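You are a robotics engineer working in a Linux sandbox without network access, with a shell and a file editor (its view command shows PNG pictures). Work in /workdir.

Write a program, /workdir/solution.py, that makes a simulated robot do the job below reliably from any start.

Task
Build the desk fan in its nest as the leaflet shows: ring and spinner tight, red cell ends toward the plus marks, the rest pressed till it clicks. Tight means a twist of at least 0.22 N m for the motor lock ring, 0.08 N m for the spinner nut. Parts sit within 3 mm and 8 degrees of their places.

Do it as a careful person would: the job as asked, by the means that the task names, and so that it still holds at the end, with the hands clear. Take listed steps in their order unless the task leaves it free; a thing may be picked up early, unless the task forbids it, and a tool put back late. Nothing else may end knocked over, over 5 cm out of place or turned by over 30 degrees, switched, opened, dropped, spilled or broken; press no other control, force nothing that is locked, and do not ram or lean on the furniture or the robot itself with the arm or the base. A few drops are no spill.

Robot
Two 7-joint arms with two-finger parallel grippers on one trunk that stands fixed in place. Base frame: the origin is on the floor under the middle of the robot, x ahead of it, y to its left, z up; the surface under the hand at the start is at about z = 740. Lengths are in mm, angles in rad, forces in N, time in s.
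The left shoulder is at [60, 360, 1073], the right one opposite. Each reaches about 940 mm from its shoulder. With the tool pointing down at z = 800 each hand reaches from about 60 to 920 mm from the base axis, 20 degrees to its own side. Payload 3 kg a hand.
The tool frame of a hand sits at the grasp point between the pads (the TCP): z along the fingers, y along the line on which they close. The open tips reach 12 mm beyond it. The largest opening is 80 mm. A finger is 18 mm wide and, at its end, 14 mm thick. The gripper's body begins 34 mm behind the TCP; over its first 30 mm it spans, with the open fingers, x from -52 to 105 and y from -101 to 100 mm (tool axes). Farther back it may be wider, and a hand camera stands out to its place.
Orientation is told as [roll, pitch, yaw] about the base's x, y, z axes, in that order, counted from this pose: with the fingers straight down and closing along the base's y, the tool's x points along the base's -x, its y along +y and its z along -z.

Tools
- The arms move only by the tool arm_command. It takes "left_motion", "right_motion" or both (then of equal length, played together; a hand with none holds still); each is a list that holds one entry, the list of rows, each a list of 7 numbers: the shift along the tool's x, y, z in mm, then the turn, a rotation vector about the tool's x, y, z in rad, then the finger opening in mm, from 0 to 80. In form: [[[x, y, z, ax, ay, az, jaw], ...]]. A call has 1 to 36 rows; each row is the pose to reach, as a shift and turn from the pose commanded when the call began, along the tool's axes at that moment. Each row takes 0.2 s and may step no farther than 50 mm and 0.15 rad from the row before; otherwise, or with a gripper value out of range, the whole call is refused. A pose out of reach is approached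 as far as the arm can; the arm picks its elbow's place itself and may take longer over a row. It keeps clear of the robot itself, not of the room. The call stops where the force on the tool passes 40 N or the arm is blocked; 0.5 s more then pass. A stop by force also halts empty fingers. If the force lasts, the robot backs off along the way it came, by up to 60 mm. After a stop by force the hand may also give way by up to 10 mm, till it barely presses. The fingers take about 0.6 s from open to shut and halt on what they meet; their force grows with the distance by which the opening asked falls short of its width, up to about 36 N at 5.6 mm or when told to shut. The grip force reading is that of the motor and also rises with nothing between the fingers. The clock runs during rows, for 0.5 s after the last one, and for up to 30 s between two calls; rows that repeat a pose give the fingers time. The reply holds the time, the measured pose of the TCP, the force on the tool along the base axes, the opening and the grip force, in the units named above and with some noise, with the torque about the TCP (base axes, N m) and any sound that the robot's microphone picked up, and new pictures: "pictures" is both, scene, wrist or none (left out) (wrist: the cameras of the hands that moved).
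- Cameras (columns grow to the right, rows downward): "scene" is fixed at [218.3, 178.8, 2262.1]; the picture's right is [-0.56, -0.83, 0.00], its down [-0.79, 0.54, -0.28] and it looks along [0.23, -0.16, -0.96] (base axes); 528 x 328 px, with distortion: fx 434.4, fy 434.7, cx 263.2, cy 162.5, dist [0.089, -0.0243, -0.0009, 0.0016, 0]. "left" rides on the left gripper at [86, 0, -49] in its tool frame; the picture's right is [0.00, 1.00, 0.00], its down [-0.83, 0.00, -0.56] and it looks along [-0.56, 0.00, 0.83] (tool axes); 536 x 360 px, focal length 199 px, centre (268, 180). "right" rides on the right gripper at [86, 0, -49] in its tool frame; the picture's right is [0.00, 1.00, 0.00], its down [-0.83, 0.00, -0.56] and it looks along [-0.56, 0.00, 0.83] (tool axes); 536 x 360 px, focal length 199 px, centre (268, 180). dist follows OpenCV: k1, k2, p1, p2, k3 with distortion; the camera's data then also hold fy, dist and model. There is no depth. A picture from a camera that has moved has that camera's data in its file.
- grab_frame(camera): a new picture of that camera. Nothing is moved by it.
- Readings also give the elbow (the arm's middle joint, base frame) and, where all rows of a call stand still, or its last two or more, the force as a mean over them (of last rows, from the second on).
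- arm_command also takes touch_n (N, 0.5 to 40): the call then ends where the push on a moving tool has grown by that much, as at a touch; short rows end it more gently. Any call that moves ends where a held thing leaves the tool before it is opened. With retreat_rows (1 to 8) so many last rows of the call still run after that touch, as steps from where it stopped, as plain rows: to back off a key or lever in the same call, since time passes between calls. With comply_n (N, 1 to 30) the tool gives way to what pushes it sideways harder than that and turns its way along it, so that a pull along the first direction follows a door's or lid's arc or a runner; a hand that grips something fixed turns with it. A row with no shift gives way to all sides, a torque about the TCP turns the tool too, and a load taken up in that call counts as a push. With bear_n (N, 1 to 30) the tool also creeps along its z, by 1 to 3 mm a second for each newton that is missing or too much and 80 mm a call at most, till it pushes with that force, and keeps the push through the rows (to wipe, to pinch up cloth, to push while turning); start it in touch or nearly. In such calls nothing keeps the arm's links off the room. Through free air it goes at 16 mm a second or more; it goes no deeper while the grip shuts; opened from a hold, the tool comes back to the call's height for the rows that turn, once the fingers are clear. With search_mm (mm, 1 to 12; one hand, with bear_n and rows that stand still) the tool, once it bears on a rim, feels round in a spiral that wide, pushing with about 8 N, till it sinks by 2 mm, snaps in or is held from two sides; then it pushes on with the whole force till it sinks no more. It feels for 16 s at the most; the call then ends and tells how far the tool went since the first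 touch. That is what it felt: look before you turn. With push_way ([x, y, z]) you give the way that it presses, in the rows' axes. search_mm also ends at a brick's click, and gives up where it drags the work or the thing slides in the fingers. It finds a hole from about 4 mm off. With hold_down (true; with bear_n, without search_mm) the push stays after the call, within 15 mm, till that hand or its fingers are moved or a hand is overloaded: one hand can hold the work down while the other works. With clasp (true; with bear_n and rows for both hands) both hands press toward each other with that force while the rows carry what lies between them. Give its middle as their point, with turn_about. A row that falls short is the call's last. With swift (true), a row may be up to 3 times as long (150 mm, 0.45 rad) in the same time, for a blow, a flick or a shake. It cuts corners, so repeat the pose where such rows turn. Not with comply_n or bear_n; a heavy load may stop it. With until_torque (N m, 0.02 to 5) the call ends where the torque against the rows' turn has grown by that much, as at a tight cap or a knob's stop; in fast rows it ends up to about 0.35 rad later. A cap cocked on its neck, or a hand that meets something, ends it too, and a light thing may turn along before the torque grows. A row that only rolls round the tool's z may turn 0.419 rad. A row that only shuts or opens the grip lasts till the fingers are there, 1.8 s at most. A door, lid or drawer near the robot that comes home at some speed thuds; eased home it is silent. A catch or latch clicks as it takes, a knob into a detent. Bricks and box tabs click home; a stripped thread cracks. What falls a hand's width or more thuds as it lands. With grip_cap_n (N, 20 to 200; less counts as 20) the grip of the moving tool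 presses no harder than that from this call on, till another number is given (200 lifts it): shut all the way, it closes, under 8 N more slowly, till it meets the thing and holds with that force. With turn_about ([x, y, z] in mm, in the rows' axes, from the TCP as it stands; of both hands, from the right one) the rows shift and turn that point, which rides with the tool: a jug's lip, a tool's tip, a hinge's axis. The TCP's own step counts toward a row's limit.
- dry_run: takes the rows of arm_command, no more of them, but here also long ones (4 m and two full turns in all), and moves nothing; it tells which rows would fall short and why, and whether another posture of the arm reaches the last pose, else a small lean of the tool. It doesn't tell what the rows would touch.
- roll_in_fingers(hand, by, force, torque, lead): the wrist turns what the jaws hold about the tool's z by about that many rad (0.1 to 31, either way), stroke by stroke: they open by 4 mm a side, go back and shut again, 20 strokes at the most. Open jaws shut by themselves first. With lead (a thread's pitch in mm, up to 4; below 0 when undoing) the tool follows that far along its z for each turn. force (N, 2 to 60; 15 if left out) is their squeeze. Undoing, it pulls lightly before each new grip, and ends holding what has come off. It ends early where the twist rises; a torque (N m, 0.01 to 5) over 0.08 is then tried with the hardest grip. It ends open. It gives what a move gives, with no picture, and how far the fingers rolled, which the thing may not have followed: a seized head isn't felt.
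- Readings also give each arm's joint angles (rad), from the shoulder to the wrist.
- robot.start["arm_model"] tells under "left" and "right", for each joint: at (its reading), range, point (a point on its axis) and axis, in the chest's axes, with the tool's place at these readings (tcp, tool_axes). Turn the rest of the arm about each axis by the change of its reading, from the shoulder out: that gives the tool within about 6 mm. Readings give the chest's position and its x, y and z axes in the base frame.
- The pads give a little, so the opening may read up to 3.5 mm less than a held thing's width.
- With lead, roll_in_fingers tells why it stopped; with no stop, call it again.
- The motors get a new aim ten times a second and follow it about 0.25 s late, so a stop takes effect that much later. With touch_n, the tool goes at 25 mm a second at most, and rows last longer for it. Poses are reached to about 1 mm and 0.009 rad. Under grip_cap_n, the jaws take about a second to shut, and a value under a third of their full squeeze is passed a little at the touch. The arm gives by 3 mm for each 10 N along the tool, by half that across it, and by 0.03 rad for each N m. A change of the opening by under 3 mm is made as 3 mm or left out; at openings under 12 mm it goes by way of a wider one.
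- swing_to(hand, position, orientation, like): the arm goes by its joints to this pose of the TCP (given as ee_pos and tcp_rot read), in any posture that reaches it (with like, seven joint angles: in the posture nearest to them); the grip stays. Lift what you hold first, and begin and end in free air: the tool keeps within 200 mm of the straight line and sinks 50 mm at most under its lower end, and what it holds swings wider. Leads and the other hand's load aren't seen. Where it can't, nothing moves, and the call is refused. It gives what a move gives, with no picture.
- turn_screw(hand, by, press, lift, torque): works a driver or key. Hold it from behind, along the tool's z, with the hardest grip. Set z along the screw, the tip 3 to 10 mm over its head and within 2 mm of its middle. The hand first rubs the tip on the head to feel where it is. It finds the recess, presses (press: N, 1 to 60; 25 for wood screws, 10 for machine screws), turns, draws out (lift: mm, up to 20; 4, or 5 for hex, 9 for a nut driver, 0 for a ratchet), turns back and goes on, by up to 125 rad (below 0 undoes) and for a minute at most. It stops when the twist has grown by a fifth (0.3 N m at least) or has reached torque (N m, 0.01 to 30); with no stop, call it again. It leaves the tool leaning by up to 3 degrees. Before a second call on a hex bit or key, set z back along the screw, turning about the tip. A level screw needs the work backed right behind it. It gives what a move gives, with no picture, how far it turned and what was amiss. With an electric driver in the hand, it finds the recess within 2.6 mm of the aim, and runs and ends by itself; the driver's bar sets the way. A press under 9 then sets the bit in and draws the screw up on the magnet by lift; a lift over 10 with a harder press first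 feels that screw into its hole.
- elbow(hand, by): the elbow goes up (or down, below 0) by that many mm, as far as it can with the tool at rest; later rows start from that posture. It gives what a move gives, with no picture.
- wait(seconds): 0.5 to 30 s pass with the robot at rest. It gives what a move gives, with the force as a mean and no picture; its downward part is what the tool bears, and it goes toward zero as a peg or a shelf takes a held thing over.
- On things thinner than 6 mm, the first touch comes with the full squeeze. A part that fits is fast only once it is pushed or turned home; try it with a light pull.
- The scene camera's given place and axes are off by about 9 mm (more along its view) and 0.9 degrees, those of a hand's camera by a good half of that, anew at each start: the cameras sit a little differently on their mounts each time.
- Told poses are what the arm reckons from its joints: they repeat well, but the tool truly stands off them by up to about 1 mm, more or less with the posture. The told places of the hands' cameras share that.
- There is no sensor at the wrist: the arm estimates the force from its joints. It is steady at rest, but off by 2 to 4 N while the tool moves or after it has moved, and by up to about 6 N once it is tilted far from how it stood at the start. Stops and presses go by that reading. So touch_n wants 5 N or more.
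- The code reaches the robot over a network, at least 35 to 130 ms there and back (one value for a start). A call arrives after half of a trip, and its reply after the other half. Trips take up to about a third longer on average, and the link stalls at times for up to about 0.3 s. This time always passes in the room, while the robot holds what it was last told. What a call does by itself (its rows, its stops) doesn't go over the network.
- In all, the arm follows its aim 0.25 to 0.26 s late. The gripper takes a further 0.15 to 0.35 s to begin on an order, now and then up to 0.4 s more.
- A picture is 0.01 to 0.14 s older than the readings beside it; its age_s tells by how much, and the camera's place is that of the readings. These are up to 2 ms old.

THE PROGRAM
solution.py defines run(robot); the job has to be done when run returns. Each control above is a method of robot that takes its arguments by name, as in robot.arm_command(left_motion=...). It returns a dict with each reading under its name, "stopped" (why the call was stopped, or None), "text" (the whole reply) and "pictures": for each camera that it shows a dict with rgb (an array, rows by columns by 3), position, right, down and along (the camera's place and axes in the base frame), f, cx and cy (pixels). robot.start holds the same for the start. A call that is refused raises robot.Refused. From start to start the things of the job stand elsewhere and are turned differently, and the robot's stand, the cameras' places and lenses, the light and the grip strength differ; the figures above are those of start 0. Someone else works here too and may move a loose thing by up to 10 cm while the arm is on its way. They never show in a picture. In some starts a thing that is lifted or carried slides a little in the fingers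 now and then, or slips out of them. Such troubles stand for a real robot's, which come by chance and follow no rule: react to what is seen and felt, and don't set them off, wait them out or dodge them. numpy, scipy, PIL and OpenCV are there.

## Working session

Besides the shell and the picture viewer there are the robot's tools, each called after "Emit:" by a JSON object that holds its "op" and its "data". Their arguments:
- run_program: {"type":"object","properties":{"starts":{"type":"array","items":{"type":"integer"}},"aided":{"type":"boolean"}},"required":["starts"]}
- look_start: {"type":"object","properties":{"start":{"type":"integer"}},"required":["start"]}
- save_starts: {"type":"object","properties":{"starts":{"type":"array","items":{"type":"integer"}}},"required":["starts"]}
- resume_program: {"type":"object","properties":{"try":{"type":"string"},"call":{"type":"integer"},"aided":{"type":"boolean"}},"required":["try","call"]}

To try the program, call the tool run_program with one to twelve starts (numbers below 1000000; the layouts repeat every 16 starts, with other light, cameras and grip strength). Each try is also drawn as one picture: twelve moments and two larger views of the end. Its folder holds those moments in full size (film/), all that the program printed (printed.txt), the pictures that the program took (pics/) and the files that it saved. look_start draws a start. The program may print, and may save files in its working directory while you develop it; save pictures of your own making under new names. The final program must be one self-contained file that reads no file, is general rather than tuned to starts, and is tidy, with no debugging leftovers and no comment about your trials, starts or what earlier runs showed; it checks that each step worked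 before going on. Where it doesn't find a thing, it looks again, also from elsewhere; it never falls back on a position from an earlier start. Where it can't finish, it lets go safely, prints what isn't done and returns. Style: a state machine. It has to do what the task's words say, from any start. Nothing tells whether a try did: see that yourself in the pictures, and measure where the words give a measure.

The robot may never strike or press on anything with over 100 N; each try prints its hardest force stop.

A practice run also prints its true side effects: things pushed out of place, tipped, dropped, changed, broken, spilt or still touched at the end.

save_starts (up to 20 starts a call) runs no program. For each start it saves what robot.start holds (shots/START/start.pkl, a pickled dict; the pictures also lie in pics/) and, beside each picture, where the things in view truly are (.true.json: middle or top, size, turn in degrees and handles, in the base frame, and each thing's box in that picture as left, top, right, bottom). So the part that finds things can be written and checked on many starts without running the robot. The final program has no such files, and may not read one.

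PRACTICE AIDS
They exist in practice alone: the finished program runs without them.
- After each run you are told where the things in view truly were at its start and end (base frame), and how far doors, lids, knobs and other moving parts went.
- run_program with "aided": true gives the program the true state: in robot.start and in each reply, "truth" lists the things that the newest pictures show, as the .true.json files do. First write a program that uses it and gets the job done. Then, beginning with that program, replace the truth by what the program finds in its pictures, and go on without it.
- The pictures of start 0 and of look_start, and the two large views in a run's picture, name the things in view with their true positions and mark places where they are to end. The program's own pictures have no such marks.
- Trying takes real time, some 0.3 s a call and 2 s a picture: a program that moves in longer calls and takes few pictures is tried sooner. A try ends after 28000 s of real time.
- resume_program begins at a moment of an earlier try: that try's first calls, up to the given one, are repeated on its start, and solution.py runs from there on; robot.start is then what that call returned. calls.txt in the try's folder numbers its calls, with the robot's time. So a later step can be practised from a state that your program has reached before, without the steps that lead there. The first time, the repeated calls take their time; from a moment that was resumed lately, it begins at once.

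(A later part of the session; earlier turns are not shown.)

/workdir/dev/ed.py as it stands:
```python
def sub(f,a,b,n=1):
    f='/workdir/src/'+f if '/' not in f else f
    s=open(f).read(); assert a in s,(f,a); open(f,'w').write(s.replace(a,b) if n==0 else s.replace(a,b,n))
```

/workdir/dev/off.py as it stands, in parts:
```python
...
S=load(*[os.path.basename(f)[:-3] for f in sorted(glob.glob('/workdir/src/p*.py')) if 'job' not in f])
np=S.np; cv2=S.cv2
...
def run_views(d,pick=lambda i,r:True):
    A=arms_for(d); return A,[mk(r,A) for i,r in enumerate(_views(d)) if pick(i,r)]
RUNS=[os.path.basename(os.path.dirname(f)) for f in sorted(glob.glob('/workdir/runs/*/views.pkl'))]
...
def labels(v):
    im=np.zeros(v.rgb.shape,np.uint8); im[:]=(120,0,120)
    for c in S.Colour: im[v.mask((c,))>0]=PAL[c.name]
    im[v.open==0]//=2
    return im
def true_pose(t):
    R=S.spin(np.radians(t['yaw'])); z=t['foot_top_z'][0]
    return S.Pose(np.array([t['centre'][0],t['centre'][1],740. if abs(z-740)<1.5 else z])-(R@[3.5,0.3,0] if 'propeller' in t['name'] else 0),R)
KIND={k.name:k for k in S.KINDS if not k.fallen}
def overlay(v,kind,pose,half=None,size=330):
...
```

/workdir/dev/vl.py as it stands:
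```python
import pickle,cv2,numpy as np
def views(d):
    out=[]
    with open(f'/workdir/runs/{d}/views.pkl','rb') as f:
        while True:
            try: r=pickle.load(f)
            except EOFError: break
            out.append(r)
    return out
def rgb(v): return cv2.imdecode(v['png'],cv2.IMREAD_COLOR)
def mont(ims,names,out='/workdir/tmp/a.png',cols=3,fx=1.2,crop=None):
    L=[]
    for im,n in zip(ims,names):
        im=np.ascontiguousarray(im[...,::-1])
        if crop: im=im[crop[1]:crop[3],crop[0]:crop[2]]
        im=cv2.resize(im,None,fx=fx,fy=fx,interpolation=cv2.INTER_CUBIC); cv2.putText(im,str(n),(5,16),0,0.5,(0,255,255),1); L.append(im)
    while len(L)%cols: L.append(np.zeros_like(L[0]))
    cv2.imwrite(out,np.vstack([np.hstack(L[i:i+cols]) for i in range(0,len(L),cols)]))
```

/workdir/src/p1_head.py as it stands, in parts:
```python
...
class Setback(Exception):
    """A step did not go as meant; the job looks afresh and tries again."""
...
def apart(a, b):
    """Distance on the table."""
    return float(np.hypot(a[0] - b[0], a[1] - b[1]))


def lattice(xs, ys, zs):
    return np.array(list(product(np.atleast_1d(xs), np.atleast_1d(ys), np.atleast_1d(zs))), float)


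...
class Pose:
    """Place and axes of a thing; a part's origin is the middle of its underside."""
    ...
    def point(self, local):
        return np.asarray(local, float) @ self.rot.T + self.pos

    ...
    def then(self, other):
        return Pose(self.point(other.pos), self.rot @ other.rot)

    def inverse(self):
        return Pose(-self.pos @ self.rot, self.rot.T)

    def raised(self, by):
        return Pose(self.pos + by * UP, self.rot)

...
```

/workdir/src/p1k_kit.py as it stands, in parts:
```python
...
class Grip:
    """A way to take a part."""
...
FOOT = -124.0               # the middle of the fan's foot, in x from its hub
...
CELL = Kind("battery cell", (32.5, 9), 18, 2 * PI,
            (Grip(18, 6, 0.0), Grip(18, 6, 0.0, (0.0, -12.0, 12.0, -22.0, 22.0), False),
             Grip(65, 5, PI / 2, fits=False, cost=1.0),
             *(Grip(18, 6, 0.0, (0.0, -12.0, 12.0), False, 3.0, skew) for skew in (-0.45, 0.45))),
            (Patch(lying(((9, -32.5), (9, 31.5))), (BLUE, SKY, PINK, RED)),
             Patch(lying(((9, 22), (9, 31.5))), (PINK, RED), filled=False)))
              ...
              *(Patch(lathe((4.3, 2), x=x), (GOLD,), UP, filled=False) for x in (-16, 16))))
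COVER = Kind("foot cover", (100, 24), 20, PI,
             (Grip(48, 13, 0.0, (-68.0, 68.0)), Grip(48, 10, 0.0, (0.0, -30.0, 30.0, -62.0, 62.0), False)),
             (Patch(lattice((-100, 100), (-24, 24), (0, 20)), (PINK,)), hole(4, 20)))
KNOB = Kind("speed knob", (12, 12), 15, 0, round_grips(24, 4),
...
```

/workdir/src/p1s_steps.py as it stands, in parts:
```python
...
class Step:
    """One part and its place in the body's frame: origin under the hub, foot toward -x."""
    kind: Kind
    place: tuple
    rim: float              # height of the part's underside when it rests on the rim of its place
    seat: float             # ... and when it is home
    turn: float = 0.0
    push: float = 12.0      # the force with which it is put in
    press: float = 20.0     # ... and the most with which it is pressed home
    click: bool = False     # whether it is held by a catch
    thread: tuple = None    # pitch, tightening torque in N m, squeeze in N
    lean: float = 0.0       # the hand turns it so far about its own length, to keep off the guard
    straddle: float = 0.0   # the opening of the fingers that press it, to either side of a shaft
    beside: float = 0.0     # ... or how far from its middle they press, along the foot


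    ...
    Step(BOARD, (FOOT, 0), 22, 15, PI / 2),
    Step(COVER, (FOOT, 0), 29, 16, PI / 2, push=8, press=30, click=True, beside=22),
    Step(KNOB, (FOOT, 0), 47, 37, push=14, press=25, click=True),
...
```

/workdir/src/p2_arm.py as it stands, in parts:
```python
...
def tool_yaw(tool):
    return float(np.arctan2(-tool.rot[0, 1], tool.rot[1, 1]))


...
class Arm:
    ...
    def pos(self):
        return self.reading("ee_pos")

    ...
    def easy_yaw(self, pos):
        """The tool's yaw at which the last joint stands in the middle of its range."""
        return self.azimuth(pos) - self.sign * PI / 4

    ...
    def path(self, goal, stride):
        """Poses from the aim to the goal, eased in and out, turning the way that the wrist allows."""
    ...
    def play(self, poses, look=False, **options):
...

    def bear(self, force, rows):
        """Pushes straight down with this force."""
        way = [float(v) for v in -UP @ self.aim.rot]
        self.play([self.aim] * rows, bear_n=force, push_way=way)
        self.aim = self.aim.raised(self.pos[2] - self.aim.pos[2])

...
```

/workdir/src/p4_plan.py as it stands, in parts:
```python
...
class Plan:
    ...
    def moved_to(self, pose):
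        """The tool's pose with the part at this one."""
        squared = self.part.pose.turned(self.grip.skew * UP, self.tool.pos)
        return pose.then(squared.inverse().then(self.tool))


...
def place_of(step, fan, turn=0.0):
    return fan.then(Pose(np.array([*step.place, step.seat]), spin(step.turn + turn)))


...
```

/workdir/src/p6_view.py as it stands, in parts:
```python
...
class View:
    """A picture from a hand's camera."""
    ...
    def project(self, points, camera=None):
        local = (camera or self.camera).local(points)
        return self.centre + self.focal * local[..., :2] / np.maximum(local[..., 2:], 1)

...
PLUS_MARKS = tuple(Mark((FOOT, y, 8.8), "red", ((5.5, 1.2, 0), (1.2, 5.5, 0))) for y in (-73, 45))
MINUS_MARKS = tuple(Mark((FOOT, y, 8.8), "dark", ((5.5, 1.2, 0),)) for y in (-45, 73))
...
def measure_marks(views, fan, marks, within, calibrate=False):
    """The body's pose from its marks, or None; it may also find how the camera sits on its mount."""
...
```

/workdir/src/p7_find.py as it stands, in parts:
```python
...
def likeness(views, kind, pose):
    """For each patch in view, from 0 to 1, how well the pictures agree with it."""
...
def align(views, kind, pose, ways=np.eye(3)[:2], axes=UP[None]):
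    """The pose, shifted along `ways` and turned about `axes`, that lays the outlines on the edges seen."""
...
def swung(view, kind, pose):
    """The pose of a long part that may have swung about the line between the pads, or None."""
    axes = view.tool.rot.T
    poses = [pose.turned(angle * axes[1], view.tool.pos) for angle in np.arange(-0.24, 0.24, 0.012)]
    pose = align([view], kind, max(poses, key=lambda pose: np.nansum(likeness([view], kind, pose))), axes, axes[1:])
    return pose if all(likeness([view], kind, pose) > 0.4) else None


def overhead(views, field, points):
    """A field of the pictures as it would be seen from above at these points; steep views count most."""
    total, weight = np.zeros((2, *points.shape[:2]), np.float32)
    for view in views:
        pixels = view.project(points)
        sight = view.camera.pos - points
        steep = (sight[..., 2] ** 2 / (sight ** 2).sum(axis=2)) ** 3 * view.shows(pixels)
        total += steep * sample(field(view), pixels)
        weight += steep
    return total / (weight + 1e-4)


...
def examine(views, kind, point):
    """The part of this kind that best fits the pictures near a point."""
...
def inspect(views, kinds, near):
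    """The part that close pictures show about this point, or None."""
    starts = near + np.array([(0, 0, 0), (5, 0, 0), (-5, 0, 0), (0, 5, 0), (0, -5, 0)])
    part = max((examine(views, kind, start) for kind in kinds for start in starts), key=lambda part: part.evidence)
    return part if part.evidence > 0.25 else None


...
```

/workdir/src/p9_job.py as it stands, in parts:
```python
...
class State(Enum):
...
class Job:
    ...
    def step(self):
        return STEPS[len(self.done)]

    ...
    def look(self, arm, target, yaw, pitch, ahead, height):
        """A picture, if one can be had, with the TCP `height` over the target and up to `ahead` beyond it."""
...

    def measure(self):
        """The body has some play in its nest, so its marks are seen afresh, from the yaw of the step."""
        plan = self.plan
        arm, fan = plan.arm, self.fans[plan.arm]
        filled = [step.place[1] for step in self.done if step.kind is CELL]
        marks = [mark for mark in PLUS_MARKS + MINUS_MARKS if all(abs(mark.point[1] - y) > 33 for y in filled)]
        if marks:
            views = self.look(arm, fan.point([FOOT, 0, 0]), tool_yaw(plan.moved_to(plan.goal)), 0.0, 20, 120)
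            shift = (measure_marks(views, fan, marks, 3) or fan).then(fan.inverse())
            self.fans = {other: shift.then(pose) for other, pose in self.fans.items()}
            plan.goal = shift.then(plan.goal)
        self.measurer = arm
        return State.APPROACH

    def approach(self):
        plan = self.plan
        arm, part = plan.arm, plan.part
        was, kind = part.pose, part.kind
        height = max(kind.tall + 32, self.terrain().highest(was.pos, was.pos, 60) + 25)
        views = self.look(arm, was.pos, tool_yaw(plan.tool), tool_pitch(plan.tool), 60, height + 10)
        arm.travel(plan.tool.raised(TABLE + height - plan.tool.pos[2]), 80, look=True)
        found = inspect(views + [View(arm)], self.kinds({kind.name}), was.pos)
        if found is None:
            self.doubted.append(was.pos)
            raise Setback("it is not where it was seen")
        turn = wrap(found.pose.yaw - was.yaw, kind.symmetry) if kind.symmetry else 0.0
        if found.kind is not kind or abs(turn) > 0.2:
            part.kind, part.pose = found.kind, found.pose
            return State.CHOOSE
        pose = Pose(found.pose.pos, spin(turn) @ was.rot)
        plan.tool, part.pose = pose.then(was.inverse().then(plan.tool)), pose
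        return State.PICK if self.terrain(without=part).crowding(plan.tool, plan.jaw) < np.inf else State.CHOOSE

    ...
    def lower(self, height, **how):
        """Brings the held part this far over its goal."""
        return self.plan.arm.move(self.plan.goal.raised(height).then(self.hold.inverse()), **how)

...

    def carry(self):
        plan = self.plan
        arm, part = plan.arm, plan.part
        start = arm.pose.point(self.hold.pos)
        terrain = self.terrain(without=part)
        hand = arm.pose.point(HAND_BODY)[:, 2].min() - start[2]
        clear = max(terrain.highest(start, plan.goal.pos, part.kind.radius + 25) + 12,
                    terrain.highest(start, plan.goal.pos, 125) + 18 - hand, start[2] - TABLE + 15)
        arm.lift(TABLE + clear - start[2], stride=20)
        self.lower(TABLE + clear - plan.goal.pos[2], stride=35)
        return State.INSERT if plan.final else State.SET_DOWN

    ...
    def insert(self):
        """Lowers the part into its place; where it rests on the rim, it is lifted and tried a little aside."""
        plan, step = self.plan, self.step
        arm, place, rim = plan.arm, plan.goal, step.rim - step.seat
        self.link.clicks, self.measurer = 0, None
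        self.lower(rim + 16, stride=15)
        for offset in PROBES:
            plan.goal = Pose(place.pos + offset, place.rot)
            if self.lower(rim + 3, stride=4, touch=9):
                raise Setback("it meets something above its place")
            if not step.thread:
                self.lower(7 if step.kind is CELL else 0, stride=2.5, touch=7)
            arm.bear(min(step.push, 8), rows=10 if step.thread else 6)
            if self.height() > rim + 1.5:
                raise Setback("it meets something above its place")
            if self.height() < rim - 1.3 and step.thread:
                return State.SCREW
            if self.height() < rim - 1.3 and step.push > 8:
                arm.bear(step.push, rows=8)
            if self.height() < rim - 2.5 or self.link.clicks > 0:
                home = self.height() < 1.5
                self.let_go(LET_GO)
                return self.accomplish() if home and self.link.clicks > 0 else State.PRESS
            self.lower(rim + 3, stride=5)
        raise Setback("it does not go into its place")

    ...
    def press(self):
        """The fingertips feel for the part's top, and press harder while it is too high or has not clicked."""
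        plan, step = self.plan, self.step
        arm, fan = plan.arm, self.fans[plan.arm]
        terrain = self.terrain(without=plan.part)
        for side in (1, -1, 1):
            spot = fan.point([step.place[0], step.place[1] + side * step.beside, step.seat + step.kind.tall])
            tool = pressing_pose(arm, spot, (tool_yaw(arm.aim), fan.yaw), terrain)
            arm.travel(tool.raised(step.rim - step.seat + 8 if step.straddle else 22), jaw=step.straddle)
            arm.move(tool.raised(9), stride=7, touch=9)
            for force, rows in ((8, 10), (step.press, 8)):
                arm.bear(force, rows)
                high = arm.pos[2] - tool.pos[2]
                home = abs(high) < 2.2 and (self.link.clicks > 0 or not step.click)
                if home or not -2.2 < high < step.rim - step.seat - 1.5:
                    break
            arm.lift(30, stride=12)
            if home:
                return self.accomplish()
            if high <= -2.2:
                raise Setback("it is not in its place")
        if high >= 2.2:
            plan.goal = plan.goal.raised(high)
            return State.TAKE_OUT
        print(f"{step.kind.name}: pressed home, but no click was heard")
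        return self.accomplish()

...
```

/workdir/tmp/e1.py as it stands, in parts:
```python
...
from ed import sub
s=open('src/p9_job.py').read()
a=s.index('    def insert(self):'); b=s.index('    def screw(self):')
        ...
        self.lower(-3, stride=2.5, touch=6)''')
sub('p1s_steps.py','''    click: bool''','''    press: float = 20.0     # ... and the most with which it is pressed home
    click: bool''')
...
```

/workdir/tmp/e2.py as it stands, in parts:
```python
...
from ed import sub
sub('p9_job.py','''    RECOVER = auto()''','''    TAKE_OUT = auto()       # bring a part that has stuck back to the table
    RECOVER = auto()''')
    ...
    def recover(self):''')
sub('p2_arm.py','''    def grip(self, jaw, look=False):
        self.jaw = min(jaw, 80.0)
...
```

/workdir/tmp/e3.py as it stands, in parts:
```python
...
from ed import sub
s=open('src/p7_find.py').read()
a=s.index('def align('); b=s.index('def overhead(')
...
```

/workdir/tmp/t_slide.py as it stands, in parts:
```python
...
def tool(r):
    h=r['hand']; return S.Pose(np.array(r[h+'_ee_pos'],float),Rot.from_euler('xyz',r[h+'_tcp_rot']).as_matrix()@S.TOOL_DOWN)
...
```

View /workdir/tmp/a.png

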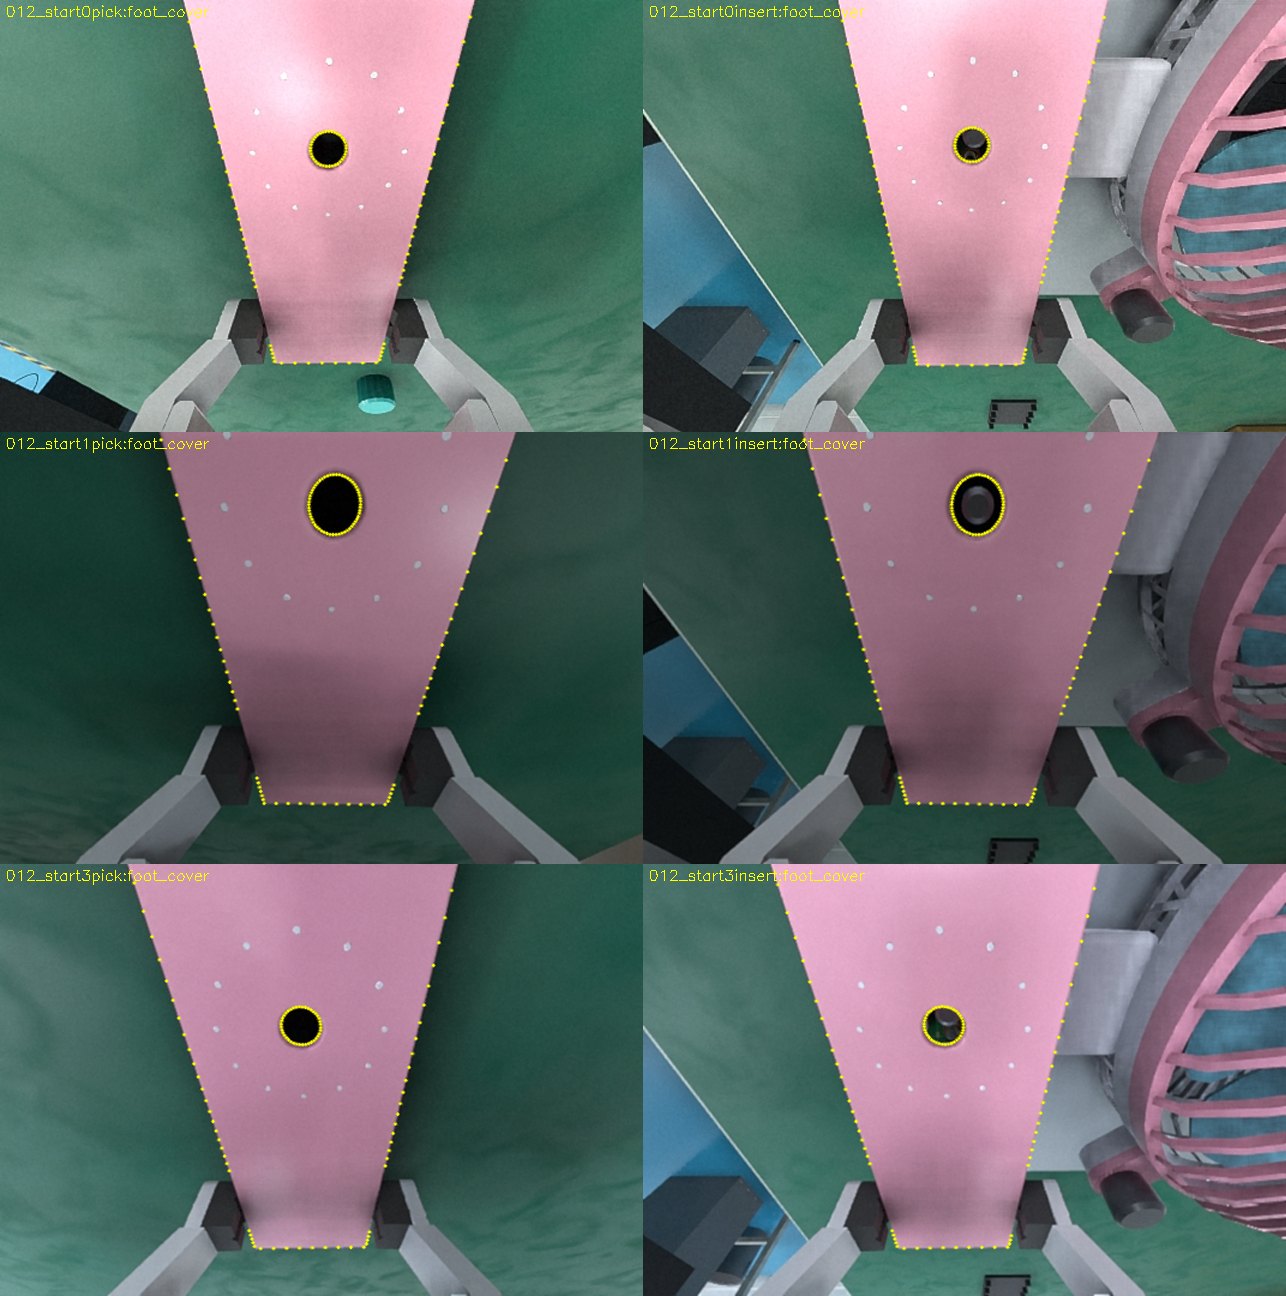

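```bash
cd /workdir && cat > tmp/e4.py <<'E'
import sys; sys.path.insert(0,'dev')
from ed import sub
sub('p1k_kit.py','Grip(48, 13, 0.0, (-68.0, 68.0))','Grip(48, 13, 0.0, (68.0,))')
sub('p1k_kit.py','lattice((-100, 100), (-24, 24), (0, 20))','lattice((-99.8, 99.8), (-23.8, 23.8), (0, 20))')
sub('p1s_steps.py','''    straddle: float''','''    swings: bool = False    # it is held near one end, so it may swing in the fingers
    straddle: float''')
sub('p1s_steps.py','press=30, click=True, beside=22','press=30, click=True, swings=True, beside=22')
s=open('src/p9_job.py').read()
a=s.index('    def measure(self):'); b=s.index('    def approach(self):')
s=s[:a]+'''    def measure(self):
        """The body has some play in its nest, so it is seen afresh, from the yaw of the step."""
        plan = self.plan
        arm, fan = plan.arm, self.fans[plan.arm]
        foot, yaw = fan.point([FOOT, 0, 0]), tool_yaw(plan.moved_to(plan.goal))
        filled = [step.place[1] for step in self.done if step.kind is CELL]
        marks = [mark for mark in PLUS_MARKS + MINUS_MARKS if all(abs(mark.point[1] - y) > 33 for y in filled)]
        if marks:
            seen = (measure_marks(self.look(arm, foot, yaw, 0.0, 20, 120), fan, marks, 3)
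                    or measure_marks(self.look(arm, foot, arm.easy_yaw(foot), 0.0, 60, 140), fan, marks, 12))
        else:
            seen = measure_by_part(self.look(arm, foot, yaw, 0.0, 65, 85), fan, self.done[-1])
        if seen is None:
            raise Setback("the fan's body is not where it was")
        shift = seen.then(fan.inverse())
        self.fans = {other: shift.then(pose) for other, pose in self.fans.items()}
        plan.goal, self.measurer = shift.then(plan.goal), arm
        return State.APPROACH

'''+s[b:]
open('src/p9_job.py','w').write(s)
sub('p7_find.py','''def overhead(''','''def measure_by_part(views, fan, step):
    """The body's pose from a part that sits in it, or None; a cell has play along its length."""
    place = place_of(step, fan)
    pose = align(views, step.kind, place, place.rot.T[1:2] if step.kind is CELL else np.eye(3)[:2])
    return Pose(fan.pos + pose.pos - place.pos, fan.rot) if likeness(views, step.kind, pose)[0] > 0.4 else None


def overhead(''')
sub('p9_job.py','''        self.lower(rim + 16, stride=15)
''','''        self.lower(rim + 16, stride=15, look=step.swings)
        if step.swings:
            self.hold = arm.pose.inverse().then(self.held_pose())
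''')
sub('p9_job.py','''            arm.bear(min(step.push, 8), rows=10 if step.thread else 6)
''','''            arm.bear(min(step.push, 8), rows=10 if step.thread else 6, look=step.swings)
            if step.swings and self.held_pose().pos[2] - place.pos[2] > rim - 5:
                raise Setback("it rests on the shaft")
''')
sub('p9_job.py','''    def carry(self):''','''    def held_pose(self):
        """The held part's pose, as the latest picture shows it."""
        arm = self.plan.arm
        pose = swung(View(arm), self.plan.part.kind, arm.pose.then(self.hold))
        if pose is None:
            raise Setback("it has slid in the fingers")
        return pose

    def carry(self):''')
sub('p9_job.py','plan.goal = plan.goal.raised(high)','plan.goal = plan.goal.raised(3 if step.swings else high)')
sub('p2_arm.py','def bear(self, force, rows):','def bear(self, force, rows, look=False):')
sub('p2_arm.py','self.play([self.aim] * rows, bear_n=force','self.play([self.aim] * rows, look, bear_n=force')
E
python3 tmp/e4.py; cat > tmp/t_fall.py <<'E'
import sys; sys.path.insert(0,'dev')
from off import *
ims=[];names=[]
only=sys.argv[1:]
for d in RUNS:
    if not d.startswith('013'): continue
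    A,V=run_views(d,lambda i,r:r['tag'].startswith(('dropped','approach')))
    groups={}
    for v in V: groups.setdefault(v.tag,[]).append(v)
    for tag,vs in groups.items():
        name=tag.split(':')[1].replace('_',' '); ks=[k for k in S.KINDS if k.name==name]
        if len(ks)<2 or len(vs)<2 or only and not any(o in name for o in only): continue
        vs=vs[-2:]
        ts=[t for t in vs[-1].truth if t['name']==name]
        if not ts: continue
        t=min(ts,key=lambda t:S.apart(t['centre'],vs[-1].tool.pos))
        if S.apart(t['centre'],vs[-1].tool.pos)>40: continue
        near=np.array([*t['centre'][:2],740.])+[2,-1,0]
        P=[S.inspect(vs,[k],near) for k in ks]; ev=[p.evidence if p else 0 for p in P]
        best=ks[int(np.argmax(ev))].fallen if max(ev)>0 else None
        if t['tilt']>20 or best!=0 or sorted(ev)[-1]-sorted(ev)[-2]<0.15: print(d[4:],tag[:4],name,t['tilt'],np.round(ev,2),'' if best==round(t['tilt']/90) else 'WRONG')
        if only and (t['tilt']>20 or best!=0):
            for v in vs: ims.append(overlay(v,ks[0],S.Pose(near,np.eye(3)),size=200) if 0 else cv2.resize((255*(cv2.getRectSubPix(v.rgb.astype(np.uint8),(56,56),tuple(map(float,v.project(near+[-2,1,7]))))/255.)**0.7).astype(np.uint8),(200,200),interpolation=cv2.INTER_CUBIC)); names.append(f"{d[9:]} {t['tilt']} b{best}")
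if ims: mont(ims[:36],names,cols=6,fx=1)
E
python3 tmp/t_fall.py; python3 tmp/t_fall.py retaining >/dev/null
```

```text
start10 appr spinner nut 0 [0.29 0.   0.27] 
start10 drop retaining cap 0 [0.62 0.68 0.33] WRONG
start12 appr spinner nut 0 [0.42 0.   0.3 ] 
start12 drop spinner nut 0 [0.46 0.   0.32] 
start12 appr retaining cap 0 [0.6  0.71 0.38] WRONG
start12 drop retaining cap 0 [0.74 0.79 0.53] WRONG
start13 drop fan motor 90 [0 0 0] WRONG
start13 appr spinner nut 0 [0.51 0.   0.43] 
start13 drop spinner nut 0 [0.46 0.   0.36] 
start14 appr spinner nut 0 [0.29 0.   0.27] 
start14 drop spinner nut 0 [0.35 0.   0.34] 
start14 appr retaining cap 0 [0.39 0.31 0.  ] 
start14 drop speed knob 180 [0.74 0.38 1.49] 
start15 drop fan motor 90 [0 0 0] WRONG
start15 drop spinner nut 180 [0.44 0.   1.38] 
start15 appr retaining cap 0 [0.64 0.62 0.47] 
start15 drop centre cap 180 [0.  0.  1.5] 
start15 appr speed knob 0 [0.46 0.55 0.  ] WRONG
start15 drop speed knob 180 [0.61 0.79 1.39] 
start2 appr spinner nut 0 [0.55 0.   0.45] 
start2 drop spinner nut 0 [0.58 0.   0.43] 
start4 appr spinner nut 0 [0.62 0.   0.48] 
start4 drop retaining cap 0 [0.61 0.73 0.41] WRONG
start4 drop centre cap 180 [0.  0.  1.5] 
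start6 appr spinner nut 0 [0.44 0.33 0.44] 
start6 drop spinner nut 90 [0.   0.51 0.  ] 
start6 appr retaining cap 0 [0.56 0.81 0.35] WRONG
start6 drop retaining cap 0 [0.6  0.66 0.4 ] WRONG
start7 drop fan motor 90 [0 0 0] WRONG
start7 appr spinner nut 0 [0.51 0.   0.43] 
start7 drop spinner nut 180 [0.3  0.   1.28] 
start7 drop retaining cap 0 [0.67 0.71 0.42] WRONG
start7 drop centre cap 180 [0.  0.  1.5] 
start7 drop speed knob 180 [0.74 0.32 1.48] 
start9 drop fan motor 90 [0 0 0] WRONG
start9 drop motor lock ring 180 [0.66 0.   1.49] 
start9 appr spinner nut 0 [0.49 0.   0.36] 
start9 drop spinner nut 180 [0.4  0.   1.39] 
start9 appr retaining cap 0 [0.73 0.58 0.46] 
start9 drop retaining cap 0 [0.65 0.95 0.48] WRONG
start9 drop centre cap 180 [0.   0.   1.39] 
start9 drop speed knob 180 [0.71 0.   1.5 ] 
```

View /workdir/tmp/a.png

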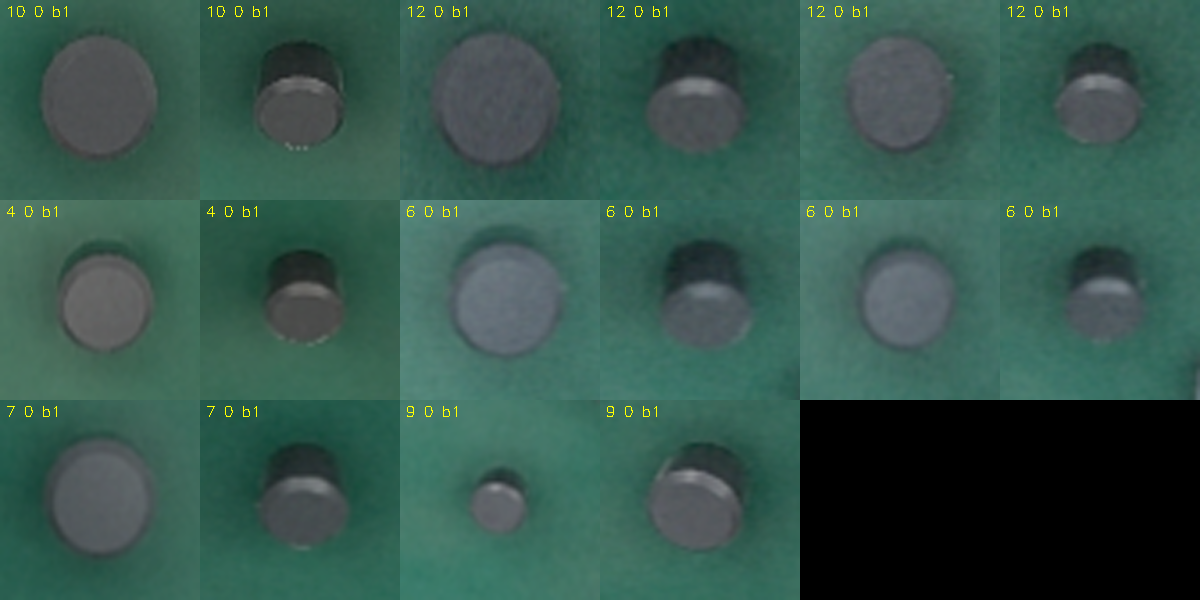

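```bash
cd /workdir && cat > tmp/t_ev.py <<'E'
import sys; sys.path.insert(0,'dev')
from off import *
R=[]
for d in RUNS:
    A,V=run_views(d,lambda i,r:r['tag'].startswith(('approach',)))
    for i,v in enumerate(V):
        name=v.tag.split(':')[1].replace('_',' '); k=KIND[name]
        ts=[t for t in v.truth if t['name']==name and t['tilt']<3 and t['foot_top_z'][0]<742]
        if not ts or i==0 or V[i-1].tag!=v.tag: continue
        t=min(ts,key=lambda t:S.apart(t['centre'],v.tool.pos)); tp=true_pose(t)
        if S.apart(tp.pos,v.tool.pos)>(8 if name!='foot cover' else 75) or v.rec['ncall']-V[i-1].rec['ncall']>2 if 'ncall' in v.rec else S.apart(tp.pos,v.tool.pos)>8: continue
        vs=V[i-1:i+1]
        p=S.inspect(vs,[k],tp.pos+[2,-1,0]); 
        if p is None: p=S.examine(vs,k,tp.pos)
        R.append((name,p.evidence,d,S.likeness(vs,k,p.pose),[overlay(w,k,p.pose,size=200) for w in vs],[cv2.resize(cv2.getRectSubPix(labels(w),(70,70),tuple(map(float,w.project(p.pose.pos+[0,0,7])))),(200,200),interpolation=0) for w in vs],p.pose.pos-tp.pos))
ims=[];names=[]
for n in KIND:
    r=sorted([x for x in R if x[0]==n],key=lambda x:x[1])
    if r: print(f'{n:16}',len(r),np.round([x[1] for x in r[:6]],2),'med',round(r[len(r)//2][1],2),np.round(r[0][3][:3],2),'maxerr',np.round(max(np.hypot(*x[6][:2]) for x in r),1))
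for x in sorted(R,key=lambda x:x[1])[:12]:
    ims+=x[4]+x[5]; names+=[x[2][4:],f'{x[1]:.2f}','','']
mont(ims,names,cols=8,fx=0.8)
E
python3 tmp/t_ev.py
```

```text
fan motor        25 [0.86 1.07 1.08 1.09 1.09 1.11] med 1.16 [0.64 0.72] maxerr 2.5
motor lock ring  28 [1.   1.03 1.04 1.05 1.13 1.14] med 1.26 [0.5 1.  nan] maxerr 2.2
fan propeller    24 [1.17 1.17 1.17 1.18 1.18 1.18] med 1.19 [0.67 1.   1.  ] maxerr 2.4
spinner nut      24 [0.29 0.29 0.34 0.36 0.42 0.44] med 0.51 [0.54  nan] maxerr 2.0
front guard      22 [4.27 4.28 4.58 4.76 4.77 4.8 ] med 4.89 [0.63 0.6  0.48] maxerr 1.5
retaining cap    59 [0.21 0.23 0.31 0.39 0.51 0.51] med 0.61 [0.46 1.    nan] maxerr 2.1
centre cap       17 [1.32 1.41 1.41 1.44 1.46 1.49] med 1.49 [0.86 1.   0.96] maxerr 1.7
battery cell     28 [0.71 0.74 0.79 0.79 0.82 0.83] med 1.12 [0.76 0.45] maxerr 2.5
speed board      20 [0.98 1.48 1.52 1.6  1.62 1.65] med 1.96 [0.9  0.44 0.39] maxerr 2.6
foot cover       12 [1.44 1.49 1.5  1.5  1.5  1.5 ] med 1.5 [0.94 1.  ] maxerr 1.5
speed knob       16 [0.46 0.58 0.61 0.68 0.7  0.71] med 0.72 [0.71  nan] maxerr 1.8
```

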